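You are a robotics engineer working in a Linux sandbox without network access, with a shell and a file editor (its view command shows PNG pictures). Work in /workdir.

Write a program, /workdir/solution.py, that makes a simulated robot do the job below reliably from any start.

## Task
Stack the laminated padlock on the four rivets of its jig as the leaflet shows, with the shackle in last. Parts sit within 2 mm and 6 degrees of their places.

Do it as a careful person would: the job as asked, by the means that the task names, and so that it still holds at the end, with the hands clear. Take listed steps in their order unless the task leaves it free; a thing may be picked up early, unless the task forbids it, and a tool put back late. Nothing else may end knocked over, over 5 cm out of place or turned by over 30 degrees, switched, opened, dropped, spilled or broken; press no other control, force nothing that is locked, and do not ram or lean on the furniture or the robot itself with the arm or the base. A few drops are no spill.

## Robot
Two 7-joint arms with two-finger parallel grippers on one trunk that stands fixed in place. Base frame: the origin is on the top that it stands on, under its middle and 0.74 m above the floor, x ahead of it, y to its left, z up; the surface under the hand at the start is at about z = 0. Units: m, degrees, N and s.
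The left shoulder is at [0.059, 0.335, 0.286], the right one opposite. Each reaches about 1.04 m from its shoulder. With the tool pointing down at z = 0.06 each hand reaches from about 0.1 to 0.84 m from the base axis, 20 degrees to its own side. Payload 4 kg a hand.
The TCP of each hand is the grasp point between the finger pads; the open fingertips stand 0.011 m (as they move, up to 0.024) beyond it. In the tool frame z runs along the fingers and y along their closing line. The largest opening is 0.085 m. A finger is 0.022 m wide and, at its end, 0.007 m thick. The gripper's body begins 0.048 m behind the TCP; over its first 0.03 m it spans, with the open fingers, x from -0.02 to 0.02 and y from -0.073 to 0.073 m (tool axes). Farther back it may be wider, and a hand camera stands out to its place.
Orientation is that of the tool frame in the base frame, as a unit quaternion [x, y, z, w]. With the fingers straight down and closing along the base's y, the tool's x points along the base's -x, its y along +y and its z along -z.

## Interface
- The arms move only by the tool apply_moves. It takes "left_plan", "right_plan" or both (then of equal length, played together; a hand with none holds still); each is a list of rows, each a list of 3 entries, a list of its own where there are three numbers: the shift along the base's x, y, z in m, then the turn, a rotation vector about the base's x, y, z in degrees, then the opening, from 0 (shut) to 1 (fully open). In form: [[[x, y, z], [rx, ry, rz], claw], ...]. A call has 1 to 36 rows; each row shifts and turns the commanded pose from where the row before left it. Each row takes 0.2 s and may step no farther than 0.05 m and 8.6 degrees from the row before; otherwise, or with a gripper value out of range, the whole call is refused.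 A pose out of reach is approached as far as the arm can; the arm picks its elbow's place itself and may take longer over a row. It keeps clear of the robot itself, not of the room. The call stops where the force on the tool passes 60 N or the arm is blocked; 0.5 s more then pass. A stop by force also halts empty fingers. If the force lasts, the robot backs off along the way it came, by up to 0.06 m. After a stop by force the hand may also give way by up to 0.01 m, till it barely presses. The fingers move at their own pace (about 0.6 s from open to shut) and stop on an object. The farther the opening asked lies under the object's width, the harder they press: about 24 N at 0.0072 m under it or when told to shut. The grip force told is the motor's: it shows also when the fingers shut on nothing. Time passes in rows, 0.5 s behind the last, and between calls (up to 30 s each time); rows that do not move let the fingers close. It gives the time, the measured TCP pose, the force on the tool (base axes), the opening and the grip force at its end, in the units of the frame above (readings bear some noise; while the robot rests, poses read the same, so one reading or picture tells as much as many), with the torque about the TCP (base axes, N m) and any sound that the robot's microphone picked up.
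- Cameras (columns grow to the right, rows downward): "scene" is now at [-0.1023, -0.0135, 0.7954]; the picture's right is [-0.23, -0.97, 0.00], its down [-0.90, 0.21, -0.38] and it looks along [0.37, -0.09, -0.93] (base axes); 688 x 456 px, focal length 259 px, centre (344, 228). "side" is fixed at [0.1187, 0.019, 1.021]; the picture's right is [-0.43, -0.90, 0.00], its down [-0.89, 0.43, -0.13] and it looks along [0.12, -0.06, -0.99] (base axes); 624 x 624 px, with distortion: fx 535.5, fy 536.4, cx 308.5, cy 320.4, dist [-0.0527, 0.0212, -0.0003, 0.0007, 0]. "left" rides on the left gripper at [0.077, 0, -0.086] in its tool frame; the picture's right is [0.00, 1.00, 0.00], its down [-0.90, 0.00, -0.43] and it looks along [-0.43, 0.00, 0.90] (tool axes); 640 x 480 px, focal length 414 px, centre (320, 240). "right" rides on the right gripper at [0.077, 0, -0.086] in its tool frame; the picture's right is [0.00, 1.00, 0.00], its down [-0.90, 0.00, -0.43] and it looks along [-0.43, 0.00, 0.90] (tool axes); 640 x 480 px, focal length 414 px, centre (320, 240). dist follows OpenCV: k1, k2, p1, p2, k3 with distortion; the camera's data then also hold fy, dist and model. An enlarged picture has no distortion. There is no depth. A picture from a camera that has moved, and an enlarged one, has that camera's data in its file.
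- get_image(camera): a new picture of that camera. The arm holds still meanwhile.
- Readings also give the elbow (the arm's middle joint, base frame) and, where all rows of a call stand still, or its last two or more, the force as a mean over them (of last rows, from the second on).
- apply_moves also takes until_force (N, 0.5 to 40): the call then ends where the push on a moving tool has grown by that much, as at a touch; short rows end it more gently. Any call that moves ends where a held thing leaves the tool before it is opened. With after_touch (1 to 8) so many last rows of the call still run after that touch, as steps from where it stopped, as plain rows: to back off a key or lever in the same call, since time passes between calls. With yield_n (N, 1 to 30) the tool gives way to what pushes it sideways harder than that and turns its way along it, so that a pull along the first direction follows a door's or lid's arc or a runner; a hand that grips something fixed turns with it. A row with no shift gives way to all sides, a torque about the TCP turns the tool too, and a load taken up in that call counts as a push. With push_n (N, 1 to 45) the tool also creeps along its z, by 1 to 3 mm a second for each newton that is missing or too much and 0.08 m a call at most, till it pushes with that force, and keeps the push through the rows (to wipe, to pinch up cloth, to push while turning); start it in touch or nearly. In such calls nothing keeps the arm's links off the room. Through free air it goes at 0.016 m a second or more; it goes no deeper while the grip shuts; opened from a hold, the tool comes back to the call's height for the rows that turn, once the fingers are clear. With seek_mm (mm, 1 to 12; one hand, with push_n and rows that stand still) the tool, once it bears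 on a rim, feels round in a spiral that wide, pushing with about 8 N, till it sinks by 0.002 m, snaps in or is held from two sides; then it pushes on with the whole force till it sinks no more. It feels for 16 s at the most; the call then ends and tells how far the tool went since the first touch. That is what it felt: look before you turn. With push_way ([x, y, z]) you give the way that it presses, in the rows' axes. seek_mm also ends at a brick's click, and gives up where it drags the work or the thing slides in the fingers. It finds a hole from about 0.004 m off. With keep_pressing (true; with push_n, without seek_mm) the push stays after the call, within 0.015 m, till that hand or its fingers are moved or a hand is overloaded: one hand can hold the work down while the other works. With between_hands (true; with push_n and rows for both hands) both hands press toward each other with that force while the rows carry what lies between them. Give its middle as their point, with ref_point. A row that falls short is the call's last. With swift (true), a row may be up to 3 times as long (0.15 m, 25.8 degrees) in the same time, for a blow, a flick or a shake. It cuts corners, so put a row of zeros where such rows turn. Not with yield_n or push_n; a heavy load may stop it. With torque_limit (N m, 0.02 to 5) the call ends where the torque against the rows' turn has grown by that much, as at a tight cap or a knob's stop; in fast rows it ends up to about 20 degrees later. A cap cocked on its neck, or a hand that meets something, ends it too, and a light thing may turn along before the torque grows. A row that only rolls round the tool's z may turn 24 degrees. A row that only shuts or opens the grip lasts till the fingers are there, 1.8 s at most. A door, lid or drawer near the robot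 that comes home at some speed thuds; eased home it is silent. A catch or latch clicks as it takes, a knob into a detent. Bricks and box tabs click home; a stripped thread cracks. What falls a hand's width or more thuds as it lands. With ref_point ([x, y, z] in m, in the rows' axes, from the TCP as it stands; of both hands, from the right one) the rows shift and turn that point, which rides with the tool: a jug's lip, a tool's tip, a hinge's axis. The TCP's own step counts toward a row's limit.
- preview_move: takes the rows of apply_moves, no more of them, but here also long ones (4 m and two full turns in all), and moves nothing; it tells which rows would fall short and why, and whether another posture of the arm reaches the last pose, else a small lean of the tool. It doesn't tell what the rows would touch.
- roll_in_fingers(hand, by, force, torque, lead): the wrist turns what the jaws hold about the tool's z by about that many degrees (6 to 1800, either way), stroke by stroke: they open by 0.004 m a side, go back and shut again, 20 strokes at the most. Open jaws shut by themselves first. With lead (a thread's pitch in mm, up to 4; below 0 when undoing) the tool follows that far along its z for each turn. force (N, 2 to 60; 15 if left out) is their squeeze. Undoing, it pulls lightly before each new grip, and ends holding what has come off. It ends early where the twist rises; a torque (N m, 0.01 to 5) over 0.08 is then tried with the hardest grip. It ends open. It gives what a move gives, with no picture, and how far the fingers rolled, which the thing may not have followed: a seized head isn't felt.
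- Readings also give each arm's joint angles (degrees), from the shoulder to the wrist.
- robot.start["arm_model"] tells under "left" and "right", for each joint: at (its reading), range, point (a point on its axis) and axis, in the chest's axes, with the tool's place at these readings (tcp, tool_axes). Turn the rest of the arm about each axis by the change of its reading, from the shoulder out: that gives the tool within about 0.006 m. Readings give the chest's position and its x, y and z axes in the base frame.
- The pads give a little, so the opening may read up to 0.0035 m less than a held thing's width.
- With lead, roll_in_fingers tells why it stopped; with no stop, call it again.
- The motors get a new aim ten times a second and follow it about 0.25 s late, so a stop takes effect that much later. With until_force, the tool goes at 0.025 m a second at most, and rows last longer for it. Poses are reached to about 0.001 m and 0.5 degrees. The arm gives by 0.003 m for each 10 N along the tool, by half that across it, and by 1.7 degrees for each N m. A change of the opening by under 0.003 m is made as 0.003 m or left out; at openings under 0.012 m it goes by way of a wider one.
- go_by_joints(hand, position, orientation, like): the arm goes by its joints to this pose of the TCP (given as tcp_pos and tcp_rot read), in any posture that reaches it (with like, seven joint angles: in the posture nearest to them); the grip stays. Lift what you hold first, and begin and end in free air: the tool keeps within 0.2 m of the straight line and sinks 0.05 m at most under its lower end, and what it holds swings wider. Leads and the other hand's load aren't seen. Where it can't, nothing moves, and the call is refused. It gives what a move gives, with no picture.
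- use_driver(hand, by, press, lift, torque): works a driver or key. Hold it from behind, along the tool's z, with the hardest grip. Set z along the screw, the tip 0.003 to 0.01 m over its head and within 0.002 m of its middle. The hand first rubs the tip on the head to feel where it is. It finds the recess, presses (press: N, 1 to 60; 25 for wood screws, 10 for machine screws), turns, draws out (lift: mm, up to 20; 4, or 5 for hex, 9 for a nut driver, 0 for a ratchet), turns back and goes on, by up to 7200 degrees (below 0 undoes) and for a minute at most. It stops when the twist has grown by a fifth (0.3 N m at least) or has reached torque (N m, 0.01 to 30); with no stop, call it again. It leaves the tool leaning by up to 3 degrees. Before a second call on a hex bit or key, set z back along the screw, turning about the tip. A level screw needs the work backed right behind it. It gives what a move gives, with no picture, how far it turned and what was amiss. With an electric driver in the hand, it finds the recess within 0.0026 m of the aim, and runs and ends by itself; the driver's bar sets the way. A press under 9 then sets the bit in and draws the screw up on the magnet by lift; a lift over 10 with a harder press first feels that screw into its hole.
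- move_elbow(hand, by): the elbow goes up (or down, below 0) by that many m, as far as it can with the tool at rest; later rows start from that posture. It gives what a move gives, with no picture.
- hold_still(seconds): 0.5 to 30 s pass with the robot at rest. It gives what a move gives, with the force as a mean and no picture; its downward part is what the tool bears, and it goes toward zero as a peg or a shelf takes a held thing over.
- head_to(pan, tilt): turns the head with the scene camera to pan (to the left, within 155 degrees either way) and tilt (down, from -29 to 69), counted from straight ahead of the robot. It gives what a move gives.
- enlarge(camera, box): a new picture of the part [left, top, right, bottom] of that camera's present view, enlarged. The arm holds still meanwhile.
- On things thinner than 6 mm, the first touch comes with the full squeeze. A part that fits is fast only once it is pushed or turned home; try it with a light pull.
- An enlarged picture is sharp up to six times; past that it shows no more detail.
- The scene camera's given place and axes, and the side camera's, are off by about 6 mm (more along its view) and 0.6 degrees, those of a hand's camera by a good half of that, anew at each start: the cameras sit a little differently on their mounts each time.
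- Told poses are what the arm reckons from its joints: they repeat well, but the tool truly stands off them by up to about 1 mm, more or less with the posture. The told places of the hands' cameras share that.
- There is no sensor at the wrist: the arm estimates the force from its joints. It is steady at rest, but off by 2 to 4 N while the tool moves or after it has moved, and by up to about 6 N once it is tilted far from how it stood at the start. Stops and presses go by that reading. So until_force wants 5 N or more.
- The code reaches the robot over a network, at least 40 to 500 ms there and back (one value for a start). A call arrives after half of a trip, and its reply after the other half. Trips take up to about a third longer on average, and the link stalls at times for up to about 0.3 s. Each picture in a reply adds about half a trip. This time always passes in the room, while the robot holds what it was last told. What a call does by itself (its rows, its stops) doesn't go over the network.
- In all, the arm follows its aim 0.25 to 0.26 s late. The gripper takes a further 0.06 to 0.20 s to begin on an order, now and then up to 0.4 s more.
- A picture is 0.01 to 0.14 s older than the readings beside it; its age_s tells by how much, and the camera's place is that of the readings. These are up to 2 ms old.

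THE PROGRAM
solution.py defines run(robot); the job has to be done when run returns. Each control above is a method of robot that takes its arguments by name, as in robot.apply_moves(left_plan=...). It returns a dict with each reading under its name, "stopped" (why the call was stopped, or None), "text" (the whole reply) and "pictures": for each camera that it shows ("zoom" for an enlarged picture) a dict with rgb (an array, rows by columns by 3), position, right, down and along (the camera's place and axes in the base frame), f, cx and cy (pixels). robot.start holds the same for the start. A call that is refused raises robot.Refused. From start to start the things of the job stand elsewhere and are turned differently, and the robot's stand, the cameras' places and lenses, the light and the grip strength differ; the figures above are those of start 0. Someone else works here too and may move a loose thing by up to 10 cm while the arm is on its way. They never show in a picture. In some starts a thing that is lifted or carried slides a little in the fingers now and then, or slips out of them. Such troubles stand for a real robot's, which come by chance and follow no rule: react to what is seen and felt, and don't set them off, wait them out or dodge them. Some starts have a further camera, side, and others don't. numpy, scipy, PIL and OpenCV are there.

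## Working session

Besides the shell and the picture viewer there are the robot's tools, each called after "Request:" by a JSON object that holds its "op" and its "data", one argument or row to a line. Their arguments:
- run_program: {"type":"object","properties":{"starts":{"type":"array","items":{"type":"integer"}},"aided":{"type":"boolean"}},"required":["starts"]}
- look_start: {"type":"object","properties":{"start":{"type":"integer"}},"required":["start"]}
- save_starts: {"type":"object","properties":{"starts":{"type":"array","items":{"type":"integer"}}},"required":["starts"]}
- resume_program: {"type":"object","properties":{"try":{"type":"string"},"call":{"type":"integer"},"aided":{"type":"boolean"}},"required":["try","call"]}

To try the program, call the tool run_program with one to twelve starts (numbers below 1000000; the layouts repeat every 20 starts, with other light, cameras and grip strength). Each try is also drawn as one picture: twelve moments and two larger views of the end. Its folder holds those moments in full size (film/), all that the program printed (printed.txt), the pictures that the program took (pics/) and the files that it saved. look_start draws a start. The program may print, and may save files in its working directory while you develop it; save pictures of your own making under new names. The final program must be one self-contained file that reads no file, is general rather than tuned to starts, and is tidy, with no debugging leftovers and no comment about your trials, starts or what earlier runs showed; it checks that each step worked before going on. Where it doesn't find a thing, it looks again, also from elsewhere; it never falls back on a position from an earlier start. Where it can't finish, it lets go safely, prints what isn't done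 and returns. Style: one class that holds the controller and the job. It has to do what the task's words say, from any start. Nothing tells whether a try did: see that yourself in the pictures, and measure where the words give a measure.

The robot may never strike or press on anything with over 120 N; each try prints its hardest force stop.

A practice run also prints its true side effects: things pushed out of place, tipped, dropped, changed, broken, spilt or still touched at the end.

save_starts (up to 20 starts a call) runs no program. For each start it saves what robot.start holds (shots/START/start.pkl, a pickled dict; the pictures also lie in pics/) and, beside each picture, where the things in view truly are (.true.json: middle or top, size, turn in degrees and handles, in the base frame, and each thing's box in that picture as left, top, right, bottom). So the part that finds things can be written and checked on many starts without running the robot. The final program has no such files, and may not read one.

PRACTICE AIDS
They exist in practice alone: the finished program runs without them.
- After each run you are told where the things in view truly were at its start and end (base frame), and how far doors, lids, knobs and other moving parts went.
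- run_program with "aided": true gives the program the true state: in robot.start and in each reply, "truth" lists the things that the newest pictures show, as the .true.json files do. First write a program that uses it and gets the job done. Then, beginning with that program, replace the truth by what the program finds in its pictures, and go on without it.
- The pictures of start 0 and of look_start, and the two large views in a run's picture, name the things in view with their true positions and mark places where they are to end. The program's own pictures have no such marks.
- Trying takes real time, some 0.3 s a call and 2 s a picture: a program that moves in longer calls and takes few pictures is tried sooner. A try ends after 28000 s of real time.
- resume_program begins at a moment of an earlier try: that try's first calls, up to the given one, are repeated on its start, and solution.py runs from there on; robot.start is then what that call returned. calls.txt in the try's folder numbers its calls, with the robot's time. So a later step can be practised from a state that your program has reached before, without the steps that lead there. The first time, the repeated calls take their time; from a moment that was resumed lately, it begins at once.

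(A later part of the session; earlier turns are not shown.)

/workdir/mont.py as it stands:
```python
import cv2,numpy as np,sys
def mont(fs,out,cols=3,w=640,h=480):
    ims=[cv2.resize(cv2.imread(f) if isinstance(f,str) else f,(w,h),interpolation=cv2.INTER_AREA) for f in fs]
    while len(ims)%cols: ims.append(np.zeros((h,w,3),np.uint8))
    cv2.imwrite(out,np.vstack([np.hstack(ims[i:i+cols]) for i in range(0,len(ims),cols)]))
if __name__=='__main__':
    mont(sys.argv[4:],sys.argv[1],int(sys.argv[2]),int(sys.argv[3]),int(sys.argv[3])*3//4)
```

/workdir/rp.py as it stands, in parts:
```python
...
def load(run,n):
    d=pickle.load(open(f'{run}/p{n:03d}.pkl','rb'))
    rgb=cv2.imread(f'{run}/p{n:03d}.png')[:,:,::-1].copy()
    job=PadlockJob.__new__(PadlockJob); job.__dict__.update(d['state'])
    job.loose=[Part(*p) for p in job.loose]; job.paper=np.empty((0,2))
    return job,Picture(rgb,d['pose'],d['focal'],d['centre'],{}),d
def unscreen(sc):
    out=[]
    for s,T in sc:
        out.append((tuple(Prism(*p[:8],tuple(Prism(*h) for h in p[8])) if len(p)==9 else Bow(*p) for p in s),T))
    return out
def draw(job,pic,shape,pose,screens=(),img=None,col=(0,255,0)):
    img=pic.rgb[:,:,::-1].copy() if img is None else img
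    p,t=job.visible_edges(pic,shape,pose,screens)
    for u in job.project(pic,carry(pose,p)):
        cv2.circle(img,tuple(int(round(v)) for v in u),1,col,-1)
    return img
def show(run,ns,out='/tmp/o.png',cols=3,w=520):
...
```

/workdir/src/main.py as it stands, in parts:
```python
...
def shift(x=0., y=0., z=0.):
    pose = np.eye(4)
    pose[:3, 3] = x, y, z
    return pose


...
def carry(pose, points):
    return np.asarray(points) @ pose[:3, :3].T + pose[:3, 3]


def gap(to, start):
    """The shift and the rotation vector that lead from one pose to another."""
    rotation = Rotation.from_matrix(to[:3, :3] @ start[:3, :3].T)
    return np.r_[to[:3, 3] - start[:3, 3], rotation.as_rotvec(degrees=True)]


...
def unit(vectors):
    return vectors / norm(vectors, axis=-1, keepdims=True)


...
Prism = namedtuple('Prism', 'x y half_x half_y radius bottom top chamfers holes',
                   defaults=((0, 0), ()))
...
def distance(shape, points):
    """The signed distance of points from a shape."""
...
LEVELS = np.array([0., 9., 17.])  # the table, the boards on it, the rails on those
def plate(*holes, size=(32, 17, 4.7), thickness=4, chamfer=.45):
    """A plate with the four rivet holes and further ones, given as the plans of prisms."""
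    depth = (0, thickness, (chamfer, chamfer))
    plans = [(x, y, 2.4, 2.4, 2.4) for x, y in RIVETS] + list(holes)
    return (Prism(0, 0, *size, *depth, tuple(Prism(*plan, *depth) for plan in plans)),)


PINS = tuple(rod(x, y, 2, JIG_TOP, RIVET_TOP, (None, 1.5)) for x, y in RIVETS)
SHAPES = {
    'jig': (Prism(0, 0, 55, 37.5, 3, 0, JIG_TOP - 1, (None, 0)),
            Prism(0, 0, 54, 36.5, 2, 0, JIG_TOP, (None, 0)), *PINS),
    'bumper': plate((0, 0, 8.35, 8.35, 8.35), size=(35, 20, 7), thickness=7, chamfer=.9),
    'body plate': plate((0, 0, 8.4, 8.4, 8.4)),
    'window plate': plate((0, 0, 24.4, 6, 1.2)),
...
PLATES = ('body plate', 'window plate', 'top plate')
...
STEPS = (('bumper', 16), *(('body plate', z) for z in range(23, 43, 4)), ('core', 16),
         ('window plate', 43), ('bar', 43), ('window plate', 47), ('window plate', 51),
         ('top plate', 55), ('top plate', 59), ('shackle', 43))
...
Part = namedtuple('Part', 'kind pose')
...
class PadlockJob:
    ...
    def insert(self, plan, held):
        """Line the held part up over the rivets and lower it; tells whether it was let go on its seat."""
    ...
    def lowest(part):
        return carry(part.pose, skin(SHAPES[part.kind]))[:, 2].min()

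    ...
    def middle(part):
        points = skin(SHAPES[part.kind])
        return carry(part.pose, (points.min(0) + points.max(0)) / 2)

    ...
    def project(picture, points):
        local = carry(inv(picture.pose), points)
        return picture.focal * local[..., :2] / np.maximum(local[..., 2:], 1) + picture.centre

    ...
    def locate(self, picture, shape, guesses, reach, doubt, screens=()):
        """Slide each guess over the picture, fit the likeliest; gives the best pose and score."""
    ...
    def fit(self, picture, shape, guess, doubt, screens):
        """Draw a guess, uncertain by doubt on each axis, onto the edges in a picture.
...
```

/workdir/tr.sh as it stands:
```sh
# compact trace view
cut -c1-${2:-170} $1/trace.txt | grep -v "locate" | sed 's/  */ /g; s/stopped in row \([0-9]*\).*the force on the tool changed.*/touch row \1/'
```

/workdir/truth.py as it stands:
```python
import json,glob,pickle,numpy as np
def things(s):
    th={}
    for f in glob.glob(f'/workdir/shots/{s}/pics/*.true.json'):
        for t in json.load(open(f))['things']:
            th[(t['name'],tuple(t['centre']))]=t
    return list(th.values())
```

```bash
cd /workdir && sh tr.sh runs/017_start3 200 | sed -n '/ADD body plate 31/,/ADD body plate 35 True/p' | grep -v "scan"; echo ......; sh tr.sh runs/017_start3 200| sed -n '/ADD core/,$p' | cut -c1-150 | head -50; echo; sh tr.sh runs/017_start2 200| sed -n '/ADD top plate 55/,$p' | cut -c1-150
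```

```text
ADD body plate 31 True t=160.0 cpu=16
 plan body plate [167.1 155.4 17. ] right (180, 64, 0) cost 0.1 final True yaw -189>-180 ok True
 recognise p41 body plate 0.82 [167.8 154.9 16.9 81.1 -0. -0. ]
 move right t=168.9 ok [ 0.1 0.2 0.3 -0.1 -0.1 0.2] F [-0.3, 0.5, -1.8] w 75.2 
 pick [ 0. 0. 15.5 -90. 0. 180. ] w 64.0 jig [285.7 -30. -1.6 90. 0. 0. ]
 move right t=172.8 SHORT [-106. 170.9 59.7 0.3 -0. -8.1] F [-0.1, 1.0, -2.3] w 54.1 stopped in row 4 (right hand): the held thing left the tool; the commanded pose is now the measured 
 insert False
ADD body plate 35 False t=172.8 cpu=17
 plan body plate [196.9 340.1 17. ] right (180, 64, 0) cost 2.3 final True yaw -189>-180 ok True
 recognise p42 body plate 0.77 [196.9 340.4 17. 81.1 -0. 0. ]
 move right t=181.8 ok [ 0.2 -0.7 -1.2 -0.1 -0.1 -0.2] F [-0.7, -0.6, -1.7] w 75.2 
 pick [ -0. 0. 15.5 -90. 0. -180. ] w 64.0 jig [285.7 -30. -1.6 90. 0. 0. ]
 measure [ -1.1 -0. 14.9 -90.3 0.2 -179.3] w 64.0 jig [285.8 -30. -1.6 89.9 0. 0. ]
 move right t=194.2 SHORT [-0.5 -0. 3. 0.2 0.3 0. ] F [-0.5, 0.0, -0.2] w 64.0 touch row 22
 lower True
 insert True
 confirm True
ADD body plate 35 True t=196.7 cpu=18
......
ADD core 16 True t=277.9 cpu=21
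 plan window plate [ 251.8 -219.9 17. ] left (0, 64, 0) cost 0.8 final True yaw 12>0 ok True
 recognise p56 window plate 0.75 [ 252.5 -219.3 16.9 102.6 -0. 0. ]
 move left t=288.2 ok [ 0.3 0.6 -0.5 0. -0.1 -0. ] F [-1.2, 2.3, 1.6] w 75.2 
 pick [ 0. 0. 15.5 90. 0. -180. ] w 64.0 jig [286.4 -29.1 -1.1 90.3 0. 0. ]
 measure [ -0.1 0. 15.6 90.1 0.3 180. ] w 64.0 jig [285.5 -29.1 -1.9 90.2 0. 0. ]
 move left t=295.9 SHORT [-0.2 -0.7 26.2 0.1 -0.2 -0.1] F [-0.9, 2.5, 1.6] w 64.0 touch row 7
 move left t=297.5 SHORT [ 0.1 -1.1 26.2 0.1 -0.2 -0.1] F [-1.0, 2.2, 2.0] w 64.0 touch row 5
 lower False
 measure [ -0.2 0. 15.6 90.1 0.4 179.8] w 64.0 jig [285.4 -28.9 -1.9 90.3 0. 0. ]
 move left t=300.5 SHORT [ 0.5 0.8 26.3 -0.2 0.2 -0.1] F [-1.4, 1.0, 2.4] w 64.0 touch row 6
 move left t=302.1 SHORT [ 0.5 0.4 26.1 -0.2 0.2 -0.1] F [-1.7, 0.8, 1.9] w 64.0 touch row 5
 lower False
 measure [ -0.1 0. 15.4 90. 0.5 179.7] w 64.0 jig [285.1 -28.6 -0.8 90.2 0. 0. ]
 move left t=305.2 SHORT [-0.2 0.3 24.9 -0.1 0. -0.1] F [-0.7, 0.9, 1.8] w 64.0 touch row 7
 move left t=308.4 ok [ 0.8 -0.5 2.2 0.2 0. -0.1] F [0.8, -0.2, 6.2] w 64.0 
 lower True
 insert True
 confirm False
ADD window plate 43 False t=311.8 cpu=23
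 plan window plate [310. 131.6 17. ] left (180, 64, 0) cost 2.7 final True yaw 171>180 ok True
 recognise p61 window plate 0.77 [310.1 133.1 17. 81.1 0. -0. ]
 move left t=324.5 ok [ 0.5 0.1 -0.2 0.1 -0. 0. ] F [-1.0, 1.4, 2.1] w 74.9 
 pick [ 0. 0. 15.5 -90. 0. 180. ] w 64.0 jig [285.1 -28.6 -0.8 90.2 0. 0. ]
 measure [ -1.6 0. 19.2 -89.6 -2. -179.7] w 64.0 jig [286.6 -29.4 -1.9 90.3 0. 0. ]
 measure [ -1.5 -0. 19.2 -89.8 -2.2 -179.7] w 64.0 jig [286.6 -29.1 -1.8 90.3 0. 0. ]
 move left t=332.2 SHORT [-0.3 0. 34.6 -0.4 -0. 0.1] F [-1.2, 1.3, 2.2] w 54.1 stopped in row 2 (left hand): the held thing left the tool; the command
 lower False
 insert False
ADD window plate 43 False t=333.0 cpu=25
 scan left [365.8 357.8 339.5] missing {'window plate': 3} leaflet [433.9 -63.4 0. 1. -63. 0. ] mount [[1.7, 0.88, -4.7, 0.23, 0.15, 0.04], [1.91, 0.4
 scan right [ 366.6 -357.8 338.7] missing {'window plate': 3} leaflet [433.8 -63.4 0. 1. -63. 0. ] mount [[2.17, -0.81, 1.75, 0.01, 0.14, 0.01], [1.99
 scan right [ 378.2 -105.7 339.2] missing {'window plate': 3} leaflet [433.8 -62.7 0. 1. -63. 0. ] mount [[2.17, -0.81, 1.75, 0.01, 0.14, 0.01], [1.99
 scan left [377.7 105.8 339. ] missing {'window plate': 3} leaflet [433.8 -62.7 0. 1. -63. 0. ] mount [[1.7, 0.88, -4.7, 0.23, 0.15, 0.04], [1.91, 0.4
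 scan left [297.7 216.4 268.9] missing {'window plate': 3} leaflet [433.8 -62.7 0. 1. -63. 0. ] mount [[1.7, 0.88, -4.7, 0.23, 0.15, 0.04], [1.91, 0.4
 scan right [ 298.4 -216. 269.1] missing {'window plate': 3} leaflet [433.8 -62.7 0. 1. -63. 0. ] mount [[2.17, -0.81, 1.75, 0.01, 0.14, 0.01], [1.99,
 scan right [ 443.7 -223.1 268.6] missing {'window plate': 3} leaflet [433.7 -62.7 0. 1. -63. 0. ] mount [[2.17, -0.81, 1.75, 0.01, 0.14, 0.01], [1.99
 scan left [443.4 222.8 269.6] missing {'window plate': 3} leaflet [433.7 -62.7 0. 1. -63. 0. ] mount [[1.7, 0.88, -4.7, 0.23, 0.15, 0.04], [1.91, 0.4
 move left t=381.9 SHORT [ 163.1 -135.8 34.4 4.5 6.1 -149.2] F [-2.8, 1.9, 2.6] w 85.1 stopped in row 19 (left hand): the force on the tool passed its
 scan left [604.9 258.7 301.4] missing {'window plate': 3} leaflet [433.7 -62.7 0. 1. -63. 0. ] mount [[1.7, 0.88, -4.7, 0.23, 0.15, 0.04], [1.91, 0.4
 move left t=386.6 SHORT [-2. -2.5 -2.9 1.6 2.7 0.9] F [-0.6, 0.5, 1.6] w 85.1 [-31.5 15.8 22.2 123.5 -4.3 42.2 125.3]
 scan right [ 443.7 -396.9 270.4] missing {'window plate': 3} leaflet [433.7 -62.7 0. 1. -63. 0. ] mount [[2.17, -0.81, 1.75, 0.01, 0.14, 0.01], [1.99
 scan right [331.3 -8.8 270.3] missing {'window plate': 3} leaflet [433.7 -62.7 0. 1. -63. 0. ] mount [[2.17, -0.81, 1.75, 0.01, 0.14, 0.01], [1.99, -
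 scan left [331.7 8.5 269.9] missing {'window plate': 3} leaflet [433.7 -62.7 0. 1. -63. 0. ] mount [[1.7, 0.88, -4.7, 0.23, 0.15, 0.04], [1.91, 0.42,
 scan left [322.3 427.9 269.9] missing {'window plate': 3} leaflet [433.7 -62.7 0. 1. -63. 0. ] mount [[1.7, 0.88, -4.7, 0.23, 0.15, 0.04], [1.91, 0.4
 scan right [ 323.9 -427. 270.1] missing {'window plate': 3} leaflet [433.7 -62.7 0. 1. -63. 0. ] mount [[2.17, -0.81, 1.75, 0.01, 0.14, 0.01], [1.99,

ADD top plate 55 True t=370.3 cpu=26
 plan top plate [193. 201.5 17. ] right (180, 64, 0) cost 3.6 final True yaw -181>-180 ok True
 recognise p70 top plate 0.88 [193.5 195.5 16.9 89.1 0. -0. ]
 move right t=391.1 ok [ 0.3 -0.8 -0.5 0.2 -0. 0.1] F [0.3, 1.4, 1.2] w 74.8 
 pick [ 0. 0. 15.5 -90. 0. 180. ] w 64.0 jig [285.9 -29.6 0.1 89.9 0. 0. ]
 move right t=395.8 SHORT [-48.1 148.6 58. -0. -0. -0.6] F [-1.4, 1.6, 1.2] w 53.6 stopped in row 6 (right hand): the held thing left the tool; the co
 insert False
ADD top plate 59 False t=395.8 cpu=26
 scan right [ 367.1 -358.2 339.5] missing {'top plate': 1} leaflet [414.5 -84.2 0. -0.5 -63. -0. ] mount [[2.87, -1.2, -2.71, 0.3, 0.37, 0.16], [2.59,
 scan left [366.1 358. 338.4] missing {'top plate': 1} leaflet [414.5 -84.2 0. -0.5 -63. -0. ] mount [[1.56, 2.07, 1.44, 0.23, 0.03, -0.43], [1.62, 2.
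 recognise p74 top plate 0.67 [214.8 151.7 9. 88.1 -0. -0. ]
 scan left [377.3 106.4 338.4] missing {} leaflet [414.3 -83.4 0. -0.5 -63. -0. ] mount [[1.56, 2.07, 1.44, 0.23, 0.03, -0.43], [1.62, 2.02, 1.48, 0.2
 plan top plate [214.8 151.7 9. ] right (0, 64, 0) cost 3.9 final True yaw -2>-0 ok True
 recognise p75 top plate 0.90 [218.7 150.6 16.9 88.1 -0. -0. ]
 move right t=432.8 ok [ 0.4 -0.1 -1. -0.2 -0.1 -0. ] F [-0.5, -0.1, 1.1] w 75.2 
 pick [ -0. -0. 15.5 90. 0. 180. ] w 64.0 jig [285.9 -29.6 0.1 89.9 0. 0. ]
 measure [ 0.8 0. 14.5 90.1 0.1 179.6] w 64.0 jig [285.7 -30.2 -1.7 90. 0. 0. ]
 move right t=442.1 SHORT [ 0.1 0.2 3.8 0.2 -0.1 -0.4] F [0.7, 1.3, 2.1] w 64.0 touch row 10
 lower True
 insert True
 confirm True
ADD top plate 59 True t=444.5 cpu=28
 plan shackle [ 319.9 -224.3 9. ] right (180, 47.6, 0) cost 3.6 final True yaw -168>-180 ok True
 recognise p78 shackle 0.65 [ 320.6 -223.4 8.9 101.7 -0. 0. ]
 move right t=457.9 ok [ 0.1 -0.5 -0.2 -0. -0. -0. ] F [-1.1, -0.4, 2.0] w 58.8 
 pick [ -0. 0. 52.6 -90. 0. -180. ] w 47.6 jig [285.7 -30.2 -1.7 90. 0. 0. ]
 measure [ -1. -0.1 52.7 -90.1 0.1 -179.6] w 47.6 jig [285.6 -29.8 0.6 90. 0. 0. ]
 move right t=467.9 ok [-0.2 -0. 1.6 -0.1 -0. -0.2] F [-0.8, 0.2, 5.4] w 47.6 
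 lower True
 insert True
 confirm True
ADD shackle 43 True t=471.1 cpu=29
```

```bash
cd /workdir && grep -E "locate p(57|58|59|60|62|63) " runs/017_start3/trace.txt | cut -c1-170; python3 -c "
from rp import *
show('runs/017_start3',[57,59,60,62,63],cols=3,w=530)"; python3 mont.py /tmp/o2.png 2 800 runs/017_start3/film/$(ls runs/017_start3/film | tail -1) runs/017_start2/p080.png;  ls runs/017_start3/film
```

```text
      locate p57 window plate 0.88 [ -0.1   0.   15.6  90.1   0.3 180. ] d0 [-0.1  0.   0.1 -0.3 -0.   0.1]
      locate p57 jig 0.47 [285.5 -29.1  -1.9  90.2   0.    0. ] d0 [-1.   0.  -1.9 -0.   0.  -0. ]
      locate p58 window plate 0.86 [ -0.2   0.   15.6  90.1   0.4 179.8] d0 [-0.1 -0.  -0.  -0.1 -0.1 -0. ]
      locate p58 jig 0.47 [285.4 -28.9  -1.9  90.3   0.    0. ] d0 [-0.1  0.1 -1.9 -0.   0.   0. ]
      locate p59 window plate 0.87 [ -0.1   0.   15.4  90.    0.5 179.7] d0 [ 0.1  0.  -0.3 -0.1 -0.2 -0. ]
      locate p59 jig 0.54 [285.1 -28.6  -0.8  90.2  -0.   -0. ] d0 [-0.3  0.3 -0.8  0.  -0.  -0. ]
      locate p60 window plate 0.79 [286.5 -29.3  42.7  90.4  -0.    0.1] d0 [ 1.4 -0.7  0.5  0.   0.1  0.2]
      locate p62 window plate 0.82 [  -1.6    0.    19.2  -89.6   -2.  -179.7] d0 [-1.6  0.   3.7 -2.  -0.3  0.4]
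      locate p62 jig 0.55 [286.6 -29.4  -1.9  90.3   0.   -0. ] d0 [ 1.5 -0.8 -1.9 -0.  -0.   0.1]
      locate p63 window plate 0.80 [  -1.5   -0.    19.2  -89.8   -2.2 -179.7] d0 [ 0.  -0.  -0.  -0.2 -0.  -0.2]
      locate p63 jig 0.57 [286.6 -29.1  -1.8  90.3   0.   -0. ] d0 [ 0.   0.3 -1.8 -0.  -0.  -0. ]
00_0s.png
01_19s.png
02_45s.png
03_70s.png
04_105s.png
05_130s.png
06_169s.png
07_207s.png
08_259s.png
09_305s.png
10_387s.png
11_446s.png
```

View /tmp/o.png

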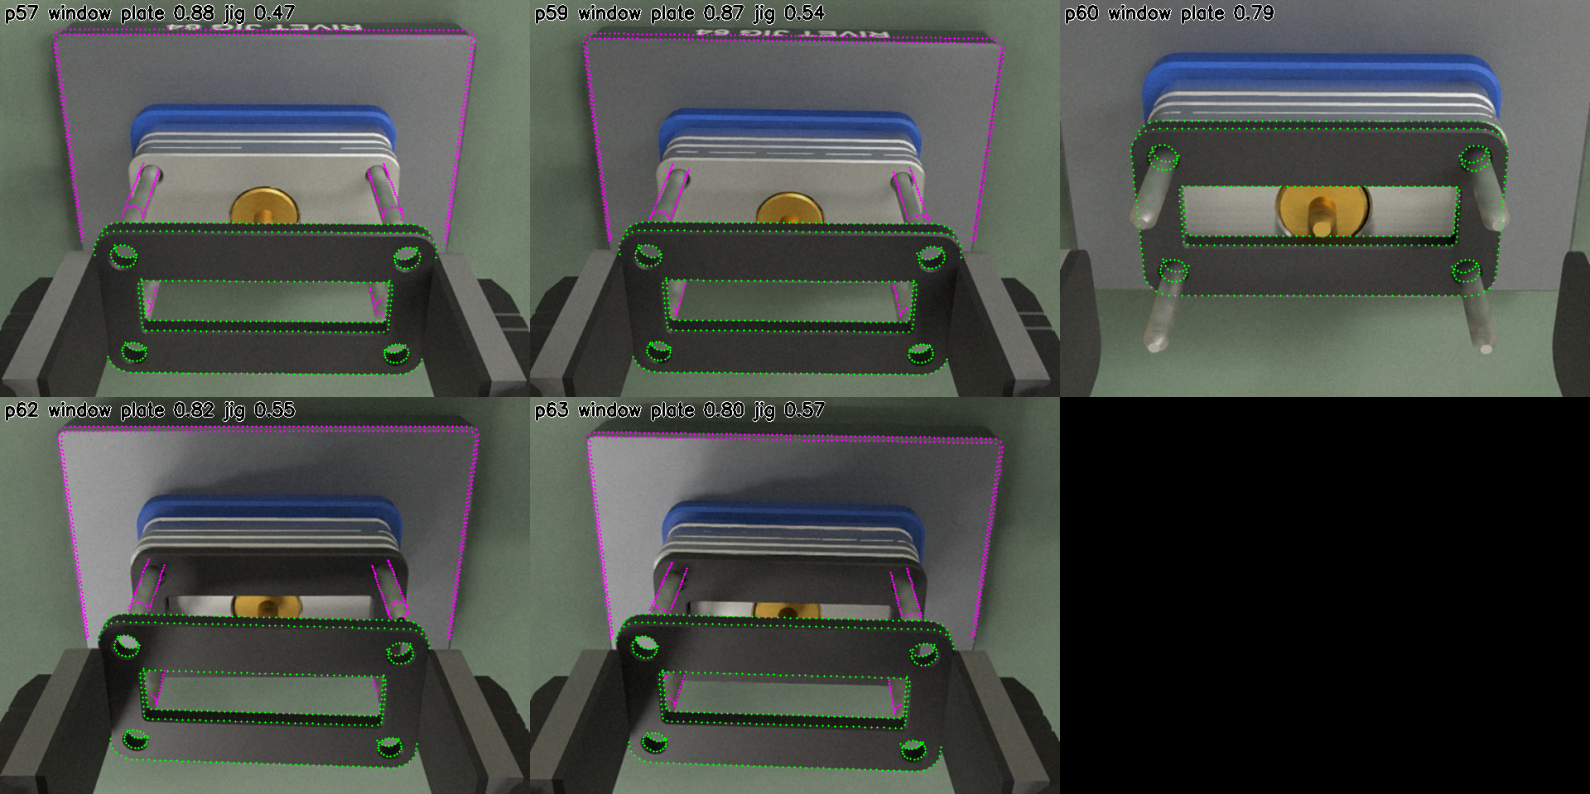

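```bash
cd /workdir && cat > /tmp/t.py <<'E'
import sys,time,glob; sys.path.insert(0,'/workdir')
from rp import *
def raised(shape,z): return tuple(p._replace(bottom=p.bottom+z,top=p.top+z,holes=raised(p.holes,z)) for p in shape)
def variants(n):
    flat=[(k,z) for k,z in STEPS[:n] if k in (*PLATES,'bumper')]
    top=raised(SHAPES[flat[-1][0]],flat[-1][1])
    blank=(Prism(0,0,32,17,4.7,16,flat[-1][1],(None,None)),)
    bump=raised(SHAPES['bumper'],16) if len(flat)>1 else ()
    return {'top+pins':top+blank+PINS,'+bumper':top+blank+PINS+bump,'+jig':top+blank+PINS+bump+SHAPES['jig'][:2]}
res={}
for R in sorted(glob.glob('/workdir/runs/01[67]*')):
    ns=sorted(int(f[-7:-4]) for f in glob.glob(R+'/p*.pkl'))
    D={n:pickle.load(open(f'{R}/p{n:03d}.pkl','rb')) for n in ns}
    for n in ns[:-1]:
        c=D[n]['calls']; c2=D[n+1]['calls']
        if len(c)>=2 and c[-1]['kind']=='jig' and 'rec' not in D[n] and len(c2)==1 and c2[0]['reach']==1 and c2[0]['kind'] in PLATES and D[n]['state']['done']>0:
            job,pic,d=load(R,n); ref=c2[0]['result'][0]@shift(z=-STEPS[job.done][1])
            sc=unscreen(c[-1]['screens']); sc=[sc[0],sc[2]]
            f=job.tool[d['hand']][:3,0]; f=unit(f*(1,1,0)); g=np.cross((0,0,1),f)
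            def err(p): e=gap(p,ref); return np.array([e[:3]@f,e[:3]@g,e[2],e[5]])
            res.setdefault('old',[]).append(np.r_[err(c[-1]['result'][0]),c[-1]['result'][1]])
            for name,sh in variants(job.done).items():
                pose,s=job.locate(pic,sh,[shift(z=z-job.jig[2,3])@job.jig for z in (0,-1.5,1.5)],5,(3,3,1,.05,.05,1),sc)
                res.setdefault(name,[]).append(np.r_[err(pose),s])
for k,v in res.items():
    v=np.array(v); print(k,len(v),'mean',v.mean(0),'sd',v.std(0),'max',np.abs(v).max(0),'min score',v[:,4].min().round(2))
E
python3 /tmp/t.py; grep -n "" runs/017_start0/calls.txt | sed -n '108,122p' | cut -c1-150
```

```text
old 36 mean [ 0.46 -0.09 -0.44 -0.09  0.61] sd [0.47 0.39 0.87 0.19 0.05] max [1.33 1.02 2.13 0.53 0.69] min score 0.49
top+pins 36 mean [-0.07 -0.06  0.26 -0.04  0.69] sd [0.45 0.35 0.74 0.23 0.06] max [1.05 0.74 2.63 0.55 0.77] min score 0.53
+bumper 36 mean [-0.   -0.05  0.23  0.02  0.68] sd [0.52 0.37 0.7  0.24 0.07] max [1.61 0.81 2.52 0.55 0.8 ] min score 0.46
+jig 36 mean [ 0.41 -0.08  0.75 -0.09  0.57] sd [0.54 0.36 0.54 0.24 0.04] max [1.52 0.74 1.95 0.59 0.66] min score 0.5
108:108 173.3 s apply_moves
109:109 173.4 s enlarge
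110:110 177.8 s apply_moves
111:111 179.1 s apply_moves
112:112 180.3 s apply_moves
113:113 183.1 s apply_moves
114:114 183.1 s enlarge
115:115 184.2 s apply_moves
116:116 184.3 s enlarge
117:117 189.6 s apply_moves
118:118 191.1 s apply_moves
119:119 192.7 s apply_moves
120:120 192.7 s enlarge
121:121 199.2 s apply_moves
122:122 199.3 s preview_move
```

```bash
cd /workdir && ls runs | tail -8 && wc -l src/main.py src/dev.py && sed -n '/^class PadlockJob/,/def choose/p' src/main.py
```

```text
014_start44
014_start58
015_start0
016_start0
017_start0
017_start1
017_start2
017_start3
 1108 src/main.py
   57 src/dev.py
 1165 total
class PadlockJob:
    """The controller of both arms, and the job that it does with them."""

    def __init__(self, robot):
        self.robot = robot
        self.tool, self.opening, self.joints = {}, {}, {}
        self.read(robot.start)
        self.aim = dict(self.tool)
        self.asked = dict.fromkeys(SIDES, FULL_OPENING)
        self.mount_errors = {hand: [] for hand in SIDES}
        self.working = None  # the hand that is out of its parking place
        self.jig = None
        self.leaflet = None
        self.paper = np.empty((0, 2))  # where the leaflet was seen, cast on the table
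        self.loose = []
        self.done = 0
        self.setbacks = Counter()

    # ------------------------------------------------------------------ the job

    def run(self):
        try:
            self.set_out()
            for kind, seat in STEPS:
                if not any(self.add(kind, seat) for _ in range(12)):
                    raise RuntimeError(f'the {kind} did not get to its place')
                self.done += 1
                self.setbacks.clear()
            print('The padlock is stacked.')
        except (RuntimeError, self.robot.Refused) as trouble:
            print(f'Stopped: {trouble}. Not stacked:', ', '.join(k for k, _ in STEPS[self.done:]))
        self.change_to(None)

    def set_out(self):
        """Bring both arms into their working posture, calibrate the cameras and survey."""
        for hand in SIDES:
            self.move(hand, [shift(z=max(350 - self.aim[hand][2, 3], 0)) @ self.aim[hand]])
        for hand, side in SIDES.items():
            self.straighten(hand, self.view(hand, 350, 330 * side))
        for hand, side in SIDES.items():
            self.change_to(hand)
            for y in (330, 90):
                self.travel(hand, self.view(hand, 350, y * side))
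                self.scan(hand)

    def add(self, kind, seat):
        """One try at bringing a part of this kind to its seat; tells whether it sits there."""
        self.find_missing(kind)
        plan = self.choose(kind, seat)
        held = self.pick(plan) if plan else None
        if held is None:
            return False
        if not plan.final:
            self.set_down(plan, held, plan.goal)
            return False
        return self.insert(plan, held) and self.confirm(plan)

    def pick(self, plan):
        """Take the part as planned; gives its pose in the tool frame, or None."""
        hand, (kind, expected), grip = plan.hand, plan.part, plan.grip
        self.setbacks[hand, grip] += 1
        self.set_jaws(hand, self.wide(grip))
        if not self.travel(hand, self.hover(self.grasp(plan.part, grip))):
            return None
        self.forget(plan.part)
        part = self.inspect(hand, plan.part)
        if part is None:
            self.search_round(expected[:3, 3])
            return None
        grasp = self.grasp(part, grip)
        if part.kind != kind or norm(gap(part.pose, expected)[3:]) > 12 or \
                self.clearance(grasp, self.wide(grip)) < 0:
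            self.loose.append(part)
            return None
        approach = [grasp @ shift(z=-35), grasp @ shift(z=-10), grasp]
        reached = self.feel(hand, approach, steps=(8, 5, 2))
        if reached:
            self.squeeze(hand, grip.width - 10)
        if not (reached and self.holds(hand, grip)):
            self.let_go(hand, self.wide(grip))
            self.loose.append(part)
            return None
        self.move(hand, [shift(z=20) @ self.aim[hand]], 8)
        return inv(grasp) @ part.pose

    def insert(self, plan, held):
        """Line the held part up over the rivets and lower it; tells whether it was let go on its seat."""
        hand, on_jig = plan.hand, inv(self.jig) @ plan.goal
        rise = shift(z=RIVET_TOP + 8 - on_jig[2, 3])
        self.travel(hand, rise @ plan.goal @ inv(held), 35)
        for aside in ((0, 0), (0, 0), (-1, 0), (1, 0), (0, 1), (0, -1), (-2, 0), (2, 0)):
            held = self.line_up(plan, held, rise @ on_jig)
            if held is None:
                break
            seated = self.jig @ on_jig @ inv(held)
            landed = self.lower(plan, shift(*seated[:2, :2] @ aside) @ seated, on_jig[2, 3])
            if landed:
                self.set_jaws(hand, plan.grip.width + 5)
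            self.move(hand, [shift(z=(rise @ seated - self.aim[hand])[2, 3]) @ self.aim[hand]], 10)
            if landed:
                return True
        if self.holds(hand, plan.grip):
            self.set_down(plan, inv(self.grasp(plan.part, plan.grip)) @ plan.part.pose, plan.part.pose)
        return False

    def line_up(self, plan, held, on_jig):
        """Bring the held part to a pose on the jig by sight; gives its pose in the tool, or None."""
        hand = plan.hand
        for _ in range(4):
            held = self.measure(hand, plan.part.kind, held) if self.holds(hand, plan.grip) else None
            if held is None:
                return None
            there = self.jig @ on_jig @ inv(held)
            if norm(gap(there, self.tool[hand])) < 3:
                break
            self.move(hand, [there], 10)
        return held

    def lower(self, plan, seated, seat):
        """Go down till the part or the fingertips land; tells whether that was low enough."""
        hand = plan.hand
        tips = carry(seated, skin(fingers(plan.grip.width)))[:, 2].min() - self.jig[2, 3]
        left_over = max(self.stack_top() - tips, 0)
        mouth = RIVET_TOP if plan.part.kind in (*PLATES, 'bumper') else max(self.stack_top(), seat + 7)
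        ways = [(RIVET_TOP + 4 - seat, 2), (mouth + 2 - seat, 4), (left_over - 2.5, 2)]
        for force in (TOUCH, 2 * TOUCH, 2 * TOUCH):
            before = self.tool[hand][2, 3] - seated[2, 3]
            heights, steps = zip(*[way for way in ways if way[0] < before] or ways[-1:])
            self.move(hand, [shift(z=height) @ seated for height in heights], steps, force)
            height = self.tool[hand][2, 3] - seated[2, 3]
            if not self.holds(hand, plan.grip):
                break
            if height < left_over + 1.8:
                return True
            if force > TOUCH and before - height < 1.5:
                break
        return False

    def confirm(self, plan):
        """Look whether the part that was let go sits on its seat."""
        hand, kind = plan.hand, plan.part.kind
        goal = self.jig @ shift(z=STEPS[self.done][1])
        picture = self.look(hand, carry(goal, skin(SHAPES[kind])), 14)
        guesses = [shift(z=z) @ goal for z in (0, 2, -2, 4, -4, 7)]
        pose, score = self.locate(picture, SHAPES[kind], guesses, 1, (1, 1, 4, 3, 3, 3),
                                  [self.own_fingers(hand), self.stack_screen()])
        # A picture tells less about the distance along its line of sight than across it.
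        sight = unit(self.middle(Part(kind, goal)) - picture.pose[:3, 3])
        error = gap(pose, goal)
        along, across = abs(error[:3] @ sight), norm(np.cross(error[:3], sight))
        return score > .35 and along < (3 if kind in PLATES else 5) and across < 1.5 and norm(error[3:]) < 5

    def set_down(self, plan, held, pose):
        """Put the held part down away from the jig."""
        hand, there = plan.hand, pose @ inv(held)
        self.travel(hand, shift(z=30) @ there, 35)
        self.move(hand, [shift(z=8) @ there, shift(z=-3) @ there], (5, 1.5), TOUCH)
        self.let_go(hand, self.wide(plan.grip))
        self.loose.append(Part(plan.part.kind, pose))

    def stack_top(self):
        tops = [seat + SHAPES[kind][0].top for kind, seat in STEPS[:self.done]
                if kind in (*PLATES, 'bumper')]
        return max(tops, default=JIG_TOP)

    def forget(self, part):
        self.loose = [other for other in self.loose if other is not part]

    # ----------------------------------------------------------------- planning

    def choose(self, kind, seat):
```

```bash
cd /workdir && grep -E "locate p(9|8|10) " runs/017_start1/trace.txt | cut -c1-150; cat > /tmp/t.py <<'E'
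import sys,time,glob; sys.path.insert(0,'/workdir')
from rp import *
R='/workdir/runs/017_start1'
ims=[]
for n in (9,10,24):
    job,pic,d=load(R,n); r=d['rec']
    pose,s=job.locate(pic,plate(),r['guesses'],12,(8,8,8,.05,.05,8),[])
    part=Part('body plate',pose); ray=job.middle(part)-pic.pose[:3,3]
    for level in LEVELS:
        g=shift(*ray*(level-job.lowest(part))/ray[2])@pose
        print(n,level,[(k,round(job.fit(pic,SHAPES[k],g,(5,5,.15,.05,.05,5),[])[1],2)) for k in PLATES])
    p,s=job.fit(pic,SHAPES['window plate'],g,(5,5,.15,.05,.05,5),[])
    ims.append(draw(job,pic,SHAPES['window plate'],p))
cv2.imwrite('/tmp/o.png',np.hstack(ims))
E
python3 /tmp/t.py
```

```text
      locate p8 plain 0.72 [323.4 309.9  10.8  87.6   0.   -0. ] d0 [-0.1  0.4  1.8 -0.  -0.  -2.4]
      locate p8 top plate 0.70 [323.7 309.8  10.8  87.5   2.6  -4.6] d0 [ 0.4  0.1  1.9 -2.8 -4.5  0.2]
      locate p9 plain 0.79 [250.5 313.5  11.4  87.2   0.   -0. ] d0 [-1.  -0.5  2.4 -0.  -0.  -2.8]
      locate p9 top plate 0.74 [250.9 313.5  13.1  87.6   1.6  -1.6] d0 [ 1.   0.4  4.1 -1.7 -1.5  0.4]
      locate p10 plain 0.87 [315.  122.3  17.   87.3   0.    0. ] d0 [ 0.5  1.8  8.  -0.   0.  -2.7]
9 0.0 [('body plate', np.float64(0.38)), ('window plate', np.float64(0.4)), ('top plate', np.float64(0.4))]
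9 9.0 [('body plate', np.float64(0.66)), ('window plate', np.float64(0.65)), ('top plate', np.float64(0.68))]
9 17.0 [('body plate', np.float64(0.57)), ('window plate', np.float64(0.61)), ('top plate', np.float64(0.6))]
10 0.0 [('body plate', np.float64(0.35)), ('window plate', np.float64(0.46)), ('top plate', np.float64(0.34))]
10 9.0 [('body plate', np.float64(0.46)), ('window plate', np.float64(0.56)), ('top plate', np.float64(0.48))]
10 17.0 [('body plate', np.float64(0.75)), ('window plate', np.float64(0.84)), ('top plate', np.float64(0.76))]
24 0.0 [('body plate', np.float64(0.38)), ('window plate', np.float64(0.4)), ('top plate', np.float64(0.4))]
24 9.0 [('body plate', np.float64(0.57)), ('window plate', np.float64(0.59)), ('top plate', np.float64(0.57))]
24 17.0 [('body plate', np.float64(0.57)), ('window plate', np.float64(0.62)), ('top plate', np.float64(0.58))]
```

View /tmp/o.png

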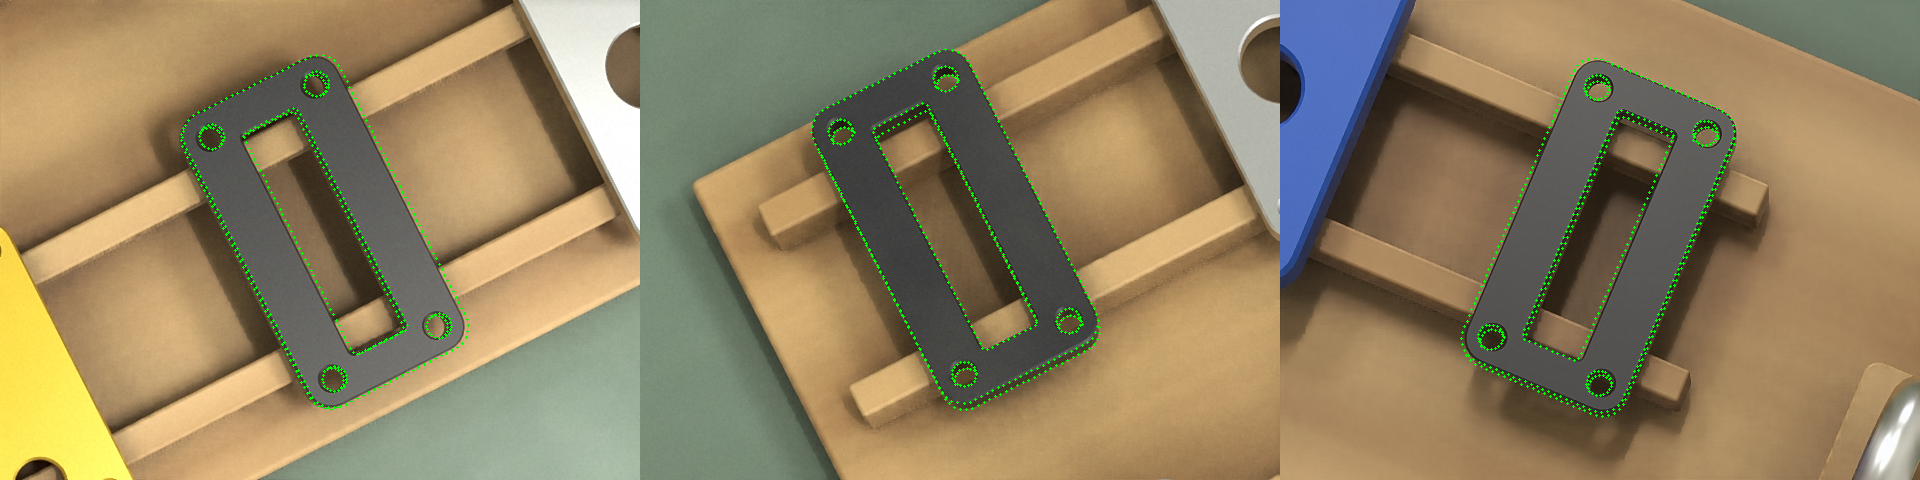

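```bash
cd /workdir && cat > /tmp/t.py <<'E'
import sys,time,glob; sys.path.insert(0,'/workdir')
from rp import *
import truth
def kinds(job,picture,pose):
    x,y=np.meshgrid(np.arange(-22.,23),np.arange(-12.,13))
    pts=np.dstack([x,y,np.full_like(x,4)])
    logs=np.log(cv2.remap(picture.rgb,job.project(picture,carry(pose,pts)).astype(np.float32),None,cv2.INTER_LINEAR)+8.)
    unlike=np.sqrt(norm(logs-(logs[0]+logs[-1])/2,axis=2))
    return np.array([np.corrcoef((distance(SHAPES[k],pts-(0,0,2))>0).ravel(),unlike.ravel())[0,1] for k in PLATES])
out=[]
for R in sorted(glob.glob('/workdir/runs/01[67]*')):
    th=[t for t in truth.things(int(R.split('start')[1])%20) if t['name'].endswith(' plate')]
    for f in sorted(glob.glob(R+'/p*.pkl')):
        n=int(f[-7:-4]); job,pic,d=load(R,n)
        if 'rec' in d and d['rec']['kinds']==PLATES:
            pose,s=d['calls'][0]['result']
            t=min(th,key=lambda t:norm(np.array(t['centre'][:2])*1000-pose[:2,3]))
            c=kinds(job,pic,pose)
            if s<.38: out.append((2,c.max(),0)); continue
            if norm(np.array(t['centre'][:2])*1000-pose[:2,3])>10: continue
            i=[k in t['name'] for k in PLATES].index(True)
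            out.append((1,c[i],c[i]-np.delete(c,i).max()))
            if out[-1][2]<.25: print(R,n,t['name'],c,round(s,2))
out=np.array(out); print((out[:,0]==1).sum(),np.percentile(out[out[:,0]==1,1:],[0,5,50],axis=0)); print(out[out[:,0]==2,1])
E
python3 /tmp/t.py; sh tr.sh runs/017_start2 | grep -E "plan|recognise" | sed -n '14,60p' | cut -c1-90
```

```text
91 [[0.72 0.27]
 [0.79 0.3 ]
 [0.96 0.61]]
[0.45 0.14 0.47 0.28 0.47 0.29 0.47 0.36 0.26 0.45 0.48 0.51]
 recognise p15 shackle 0.38 [284.2 134.2 8.7 89.2 -0.4 8.5]
 recognise p16 shackle 0.20 [268.8 140.9 9.1 142.2 -14.2 -4.8]
 recognise p18 jig 0.56 [284.4 -30.5 -0. 89.9 -0. 0. ]
 recognise p19 body plate 0.78 [191.4 107.9 17. 89.1 0. 0. ]
 recognise p20 body plate 0.72 [261.7 107. 9. 89.2 -0. -0. ]
 recognise p21 top plate 0.25 [191.1 84.5 17. 89.1 0. -0. ]
 recognise p22 core 0.84 [180.6 -24.6 -0. -0. -0. -0. ]
 recognise p23 shackle 0.13 [ 266.8 -186.7 0. 106.3 -0. -0. ]
 recognise p24 shackle 0.60 [ 319.9 -224.3 9. 102.1 -0. 0. ]
 recognise p26 bumper 0.91 [ 173.3 -220.2 17. 102. 0. -0. ]
 recognise p27 window plate 0.62 [ 241.5 -202.7 9. 102.1 -0. -0. ]
 recognise p28 bar 0.96 [ 276.8 -264.4 9. 111.9 0. 0. ]
 plan bumper [ 173.3 -220.2 17. ] left (180, 70, 0) cost 3.8 final True yaw 192>180 ok Tru
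 recognise p30 bumper 0.94 [ 172.2 -218.2 17.1 102.1 0. 0. ]
 plan body plate [337.2 199.5 17. ] left (180, 64, 0) cost 1.6 final True yaw 179>180 ok T
 recognise p33 body plate 0.88 [337.6 200.6 16.9 89.2 0. -0. ]
 plan body plate [261.7 107. 9. ] left (180, 64, 0) cost 1.7 final True yaw 179>180 ok Tru
 recognise p36 body plate 0.89 [264.2 107.6 16.9 89.1 0. -0. ]
 plan body plate [191.4 107.9 17. ] left (180, 64, 0) cost 2.8 final True yaw 179>180 ok T
 recognise p39 body plate 0.84 [192.5 108.3 16.9 89.2 0. -0. ]
 plan body plate [265.2 200.5 17. ] right (180, 64, 0) cost 3.6 final True yaw -181>-180 o
 recognise p42 body plate 0.87 [265.4 201.1 16.9 89.2 0. 0. ]
 plan body plate [194.5 295.7 17. ] right (180, 64, 0) cost 0.0 final True yaw -181>-180 o
 recognise p45 body plate 0.76 [195.1 295.8 16.9 89.2 -0. -0. ]
 plan core [180.6 -24.6 -0. ] right (270, 16, 0) cost 1.6 final True yaw -180>-90 ok True
 recognise p48 core 0.90 [181.6 -24. -0. 5. 0. -0. ]
 plan window plate [335.8 105.1 17. ] right (0, 64, 0) cost 0.8 final True yaw -1>-0 ok Tr
 recognise p52 window plate 0.89 [336.5 106.2 17. 89.2 0. -0. ]
 plan bar [ 276.8 -264.4 9. ] left (0, 27, 0) cost 10.4 final True yaw 22>-0 ok True
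 recognise p56 bar 0.97 [ 275.3 -262.4 9. 112. 0. 0. ]
 plan window plate [ 241.5 -202.7 9. ] left (0, 64, 0) cost 0.2 final True yaw 12>-0 ok Tr
 recognise p60 window plate 0.84 [ 242.6 -202.9 16.9 102.1 -0. 0. ]
 plan window plate [265.2 294.3 13.1] left (180, 64, 10) cost 6.5 final True yaw 180>180 o
 recognise p63 window plate 0.55 [261.6 295.2 10.1 94. 6. 3.7]
 plan top plate [338.6 293.6 17. ] left (180, 64, 0) cost 2.3 final True yaw 179>180 ok Tr
 recognise p67 top plate 0.88 [338.7 288.3 16.9 89.1 0. -0. ]
 plan top plate [193. 201.5 17. ] right (180, 64, 0) cost 3.6 final True yaw -181>-180 ok 
 recognise p70 top plate 0.88 [193.5 195.5 16.9 89.1 0. -0. ]
 recognise p74 top plate 0.67 [214.8 151.7 9. 88.1 -0. -0. ]
 plan top plate [214.8 151.7 9. ] right (0, 64, 0) cost 3.9 final True yaw -2>-0 ok True
 recognise p75 top plate 0.90 [218.7 150.6 16.9 88.1 -0. -0. ]
 plan shackle [ 319.9 -224.3 9. ] right (180, 47.6, 0) cost 3.6 final True yaw -168>-180 o
 recognise p78 shackle 0.65 [ 320.6 -223.4 8.9 101.7 -0. 0. ]
```

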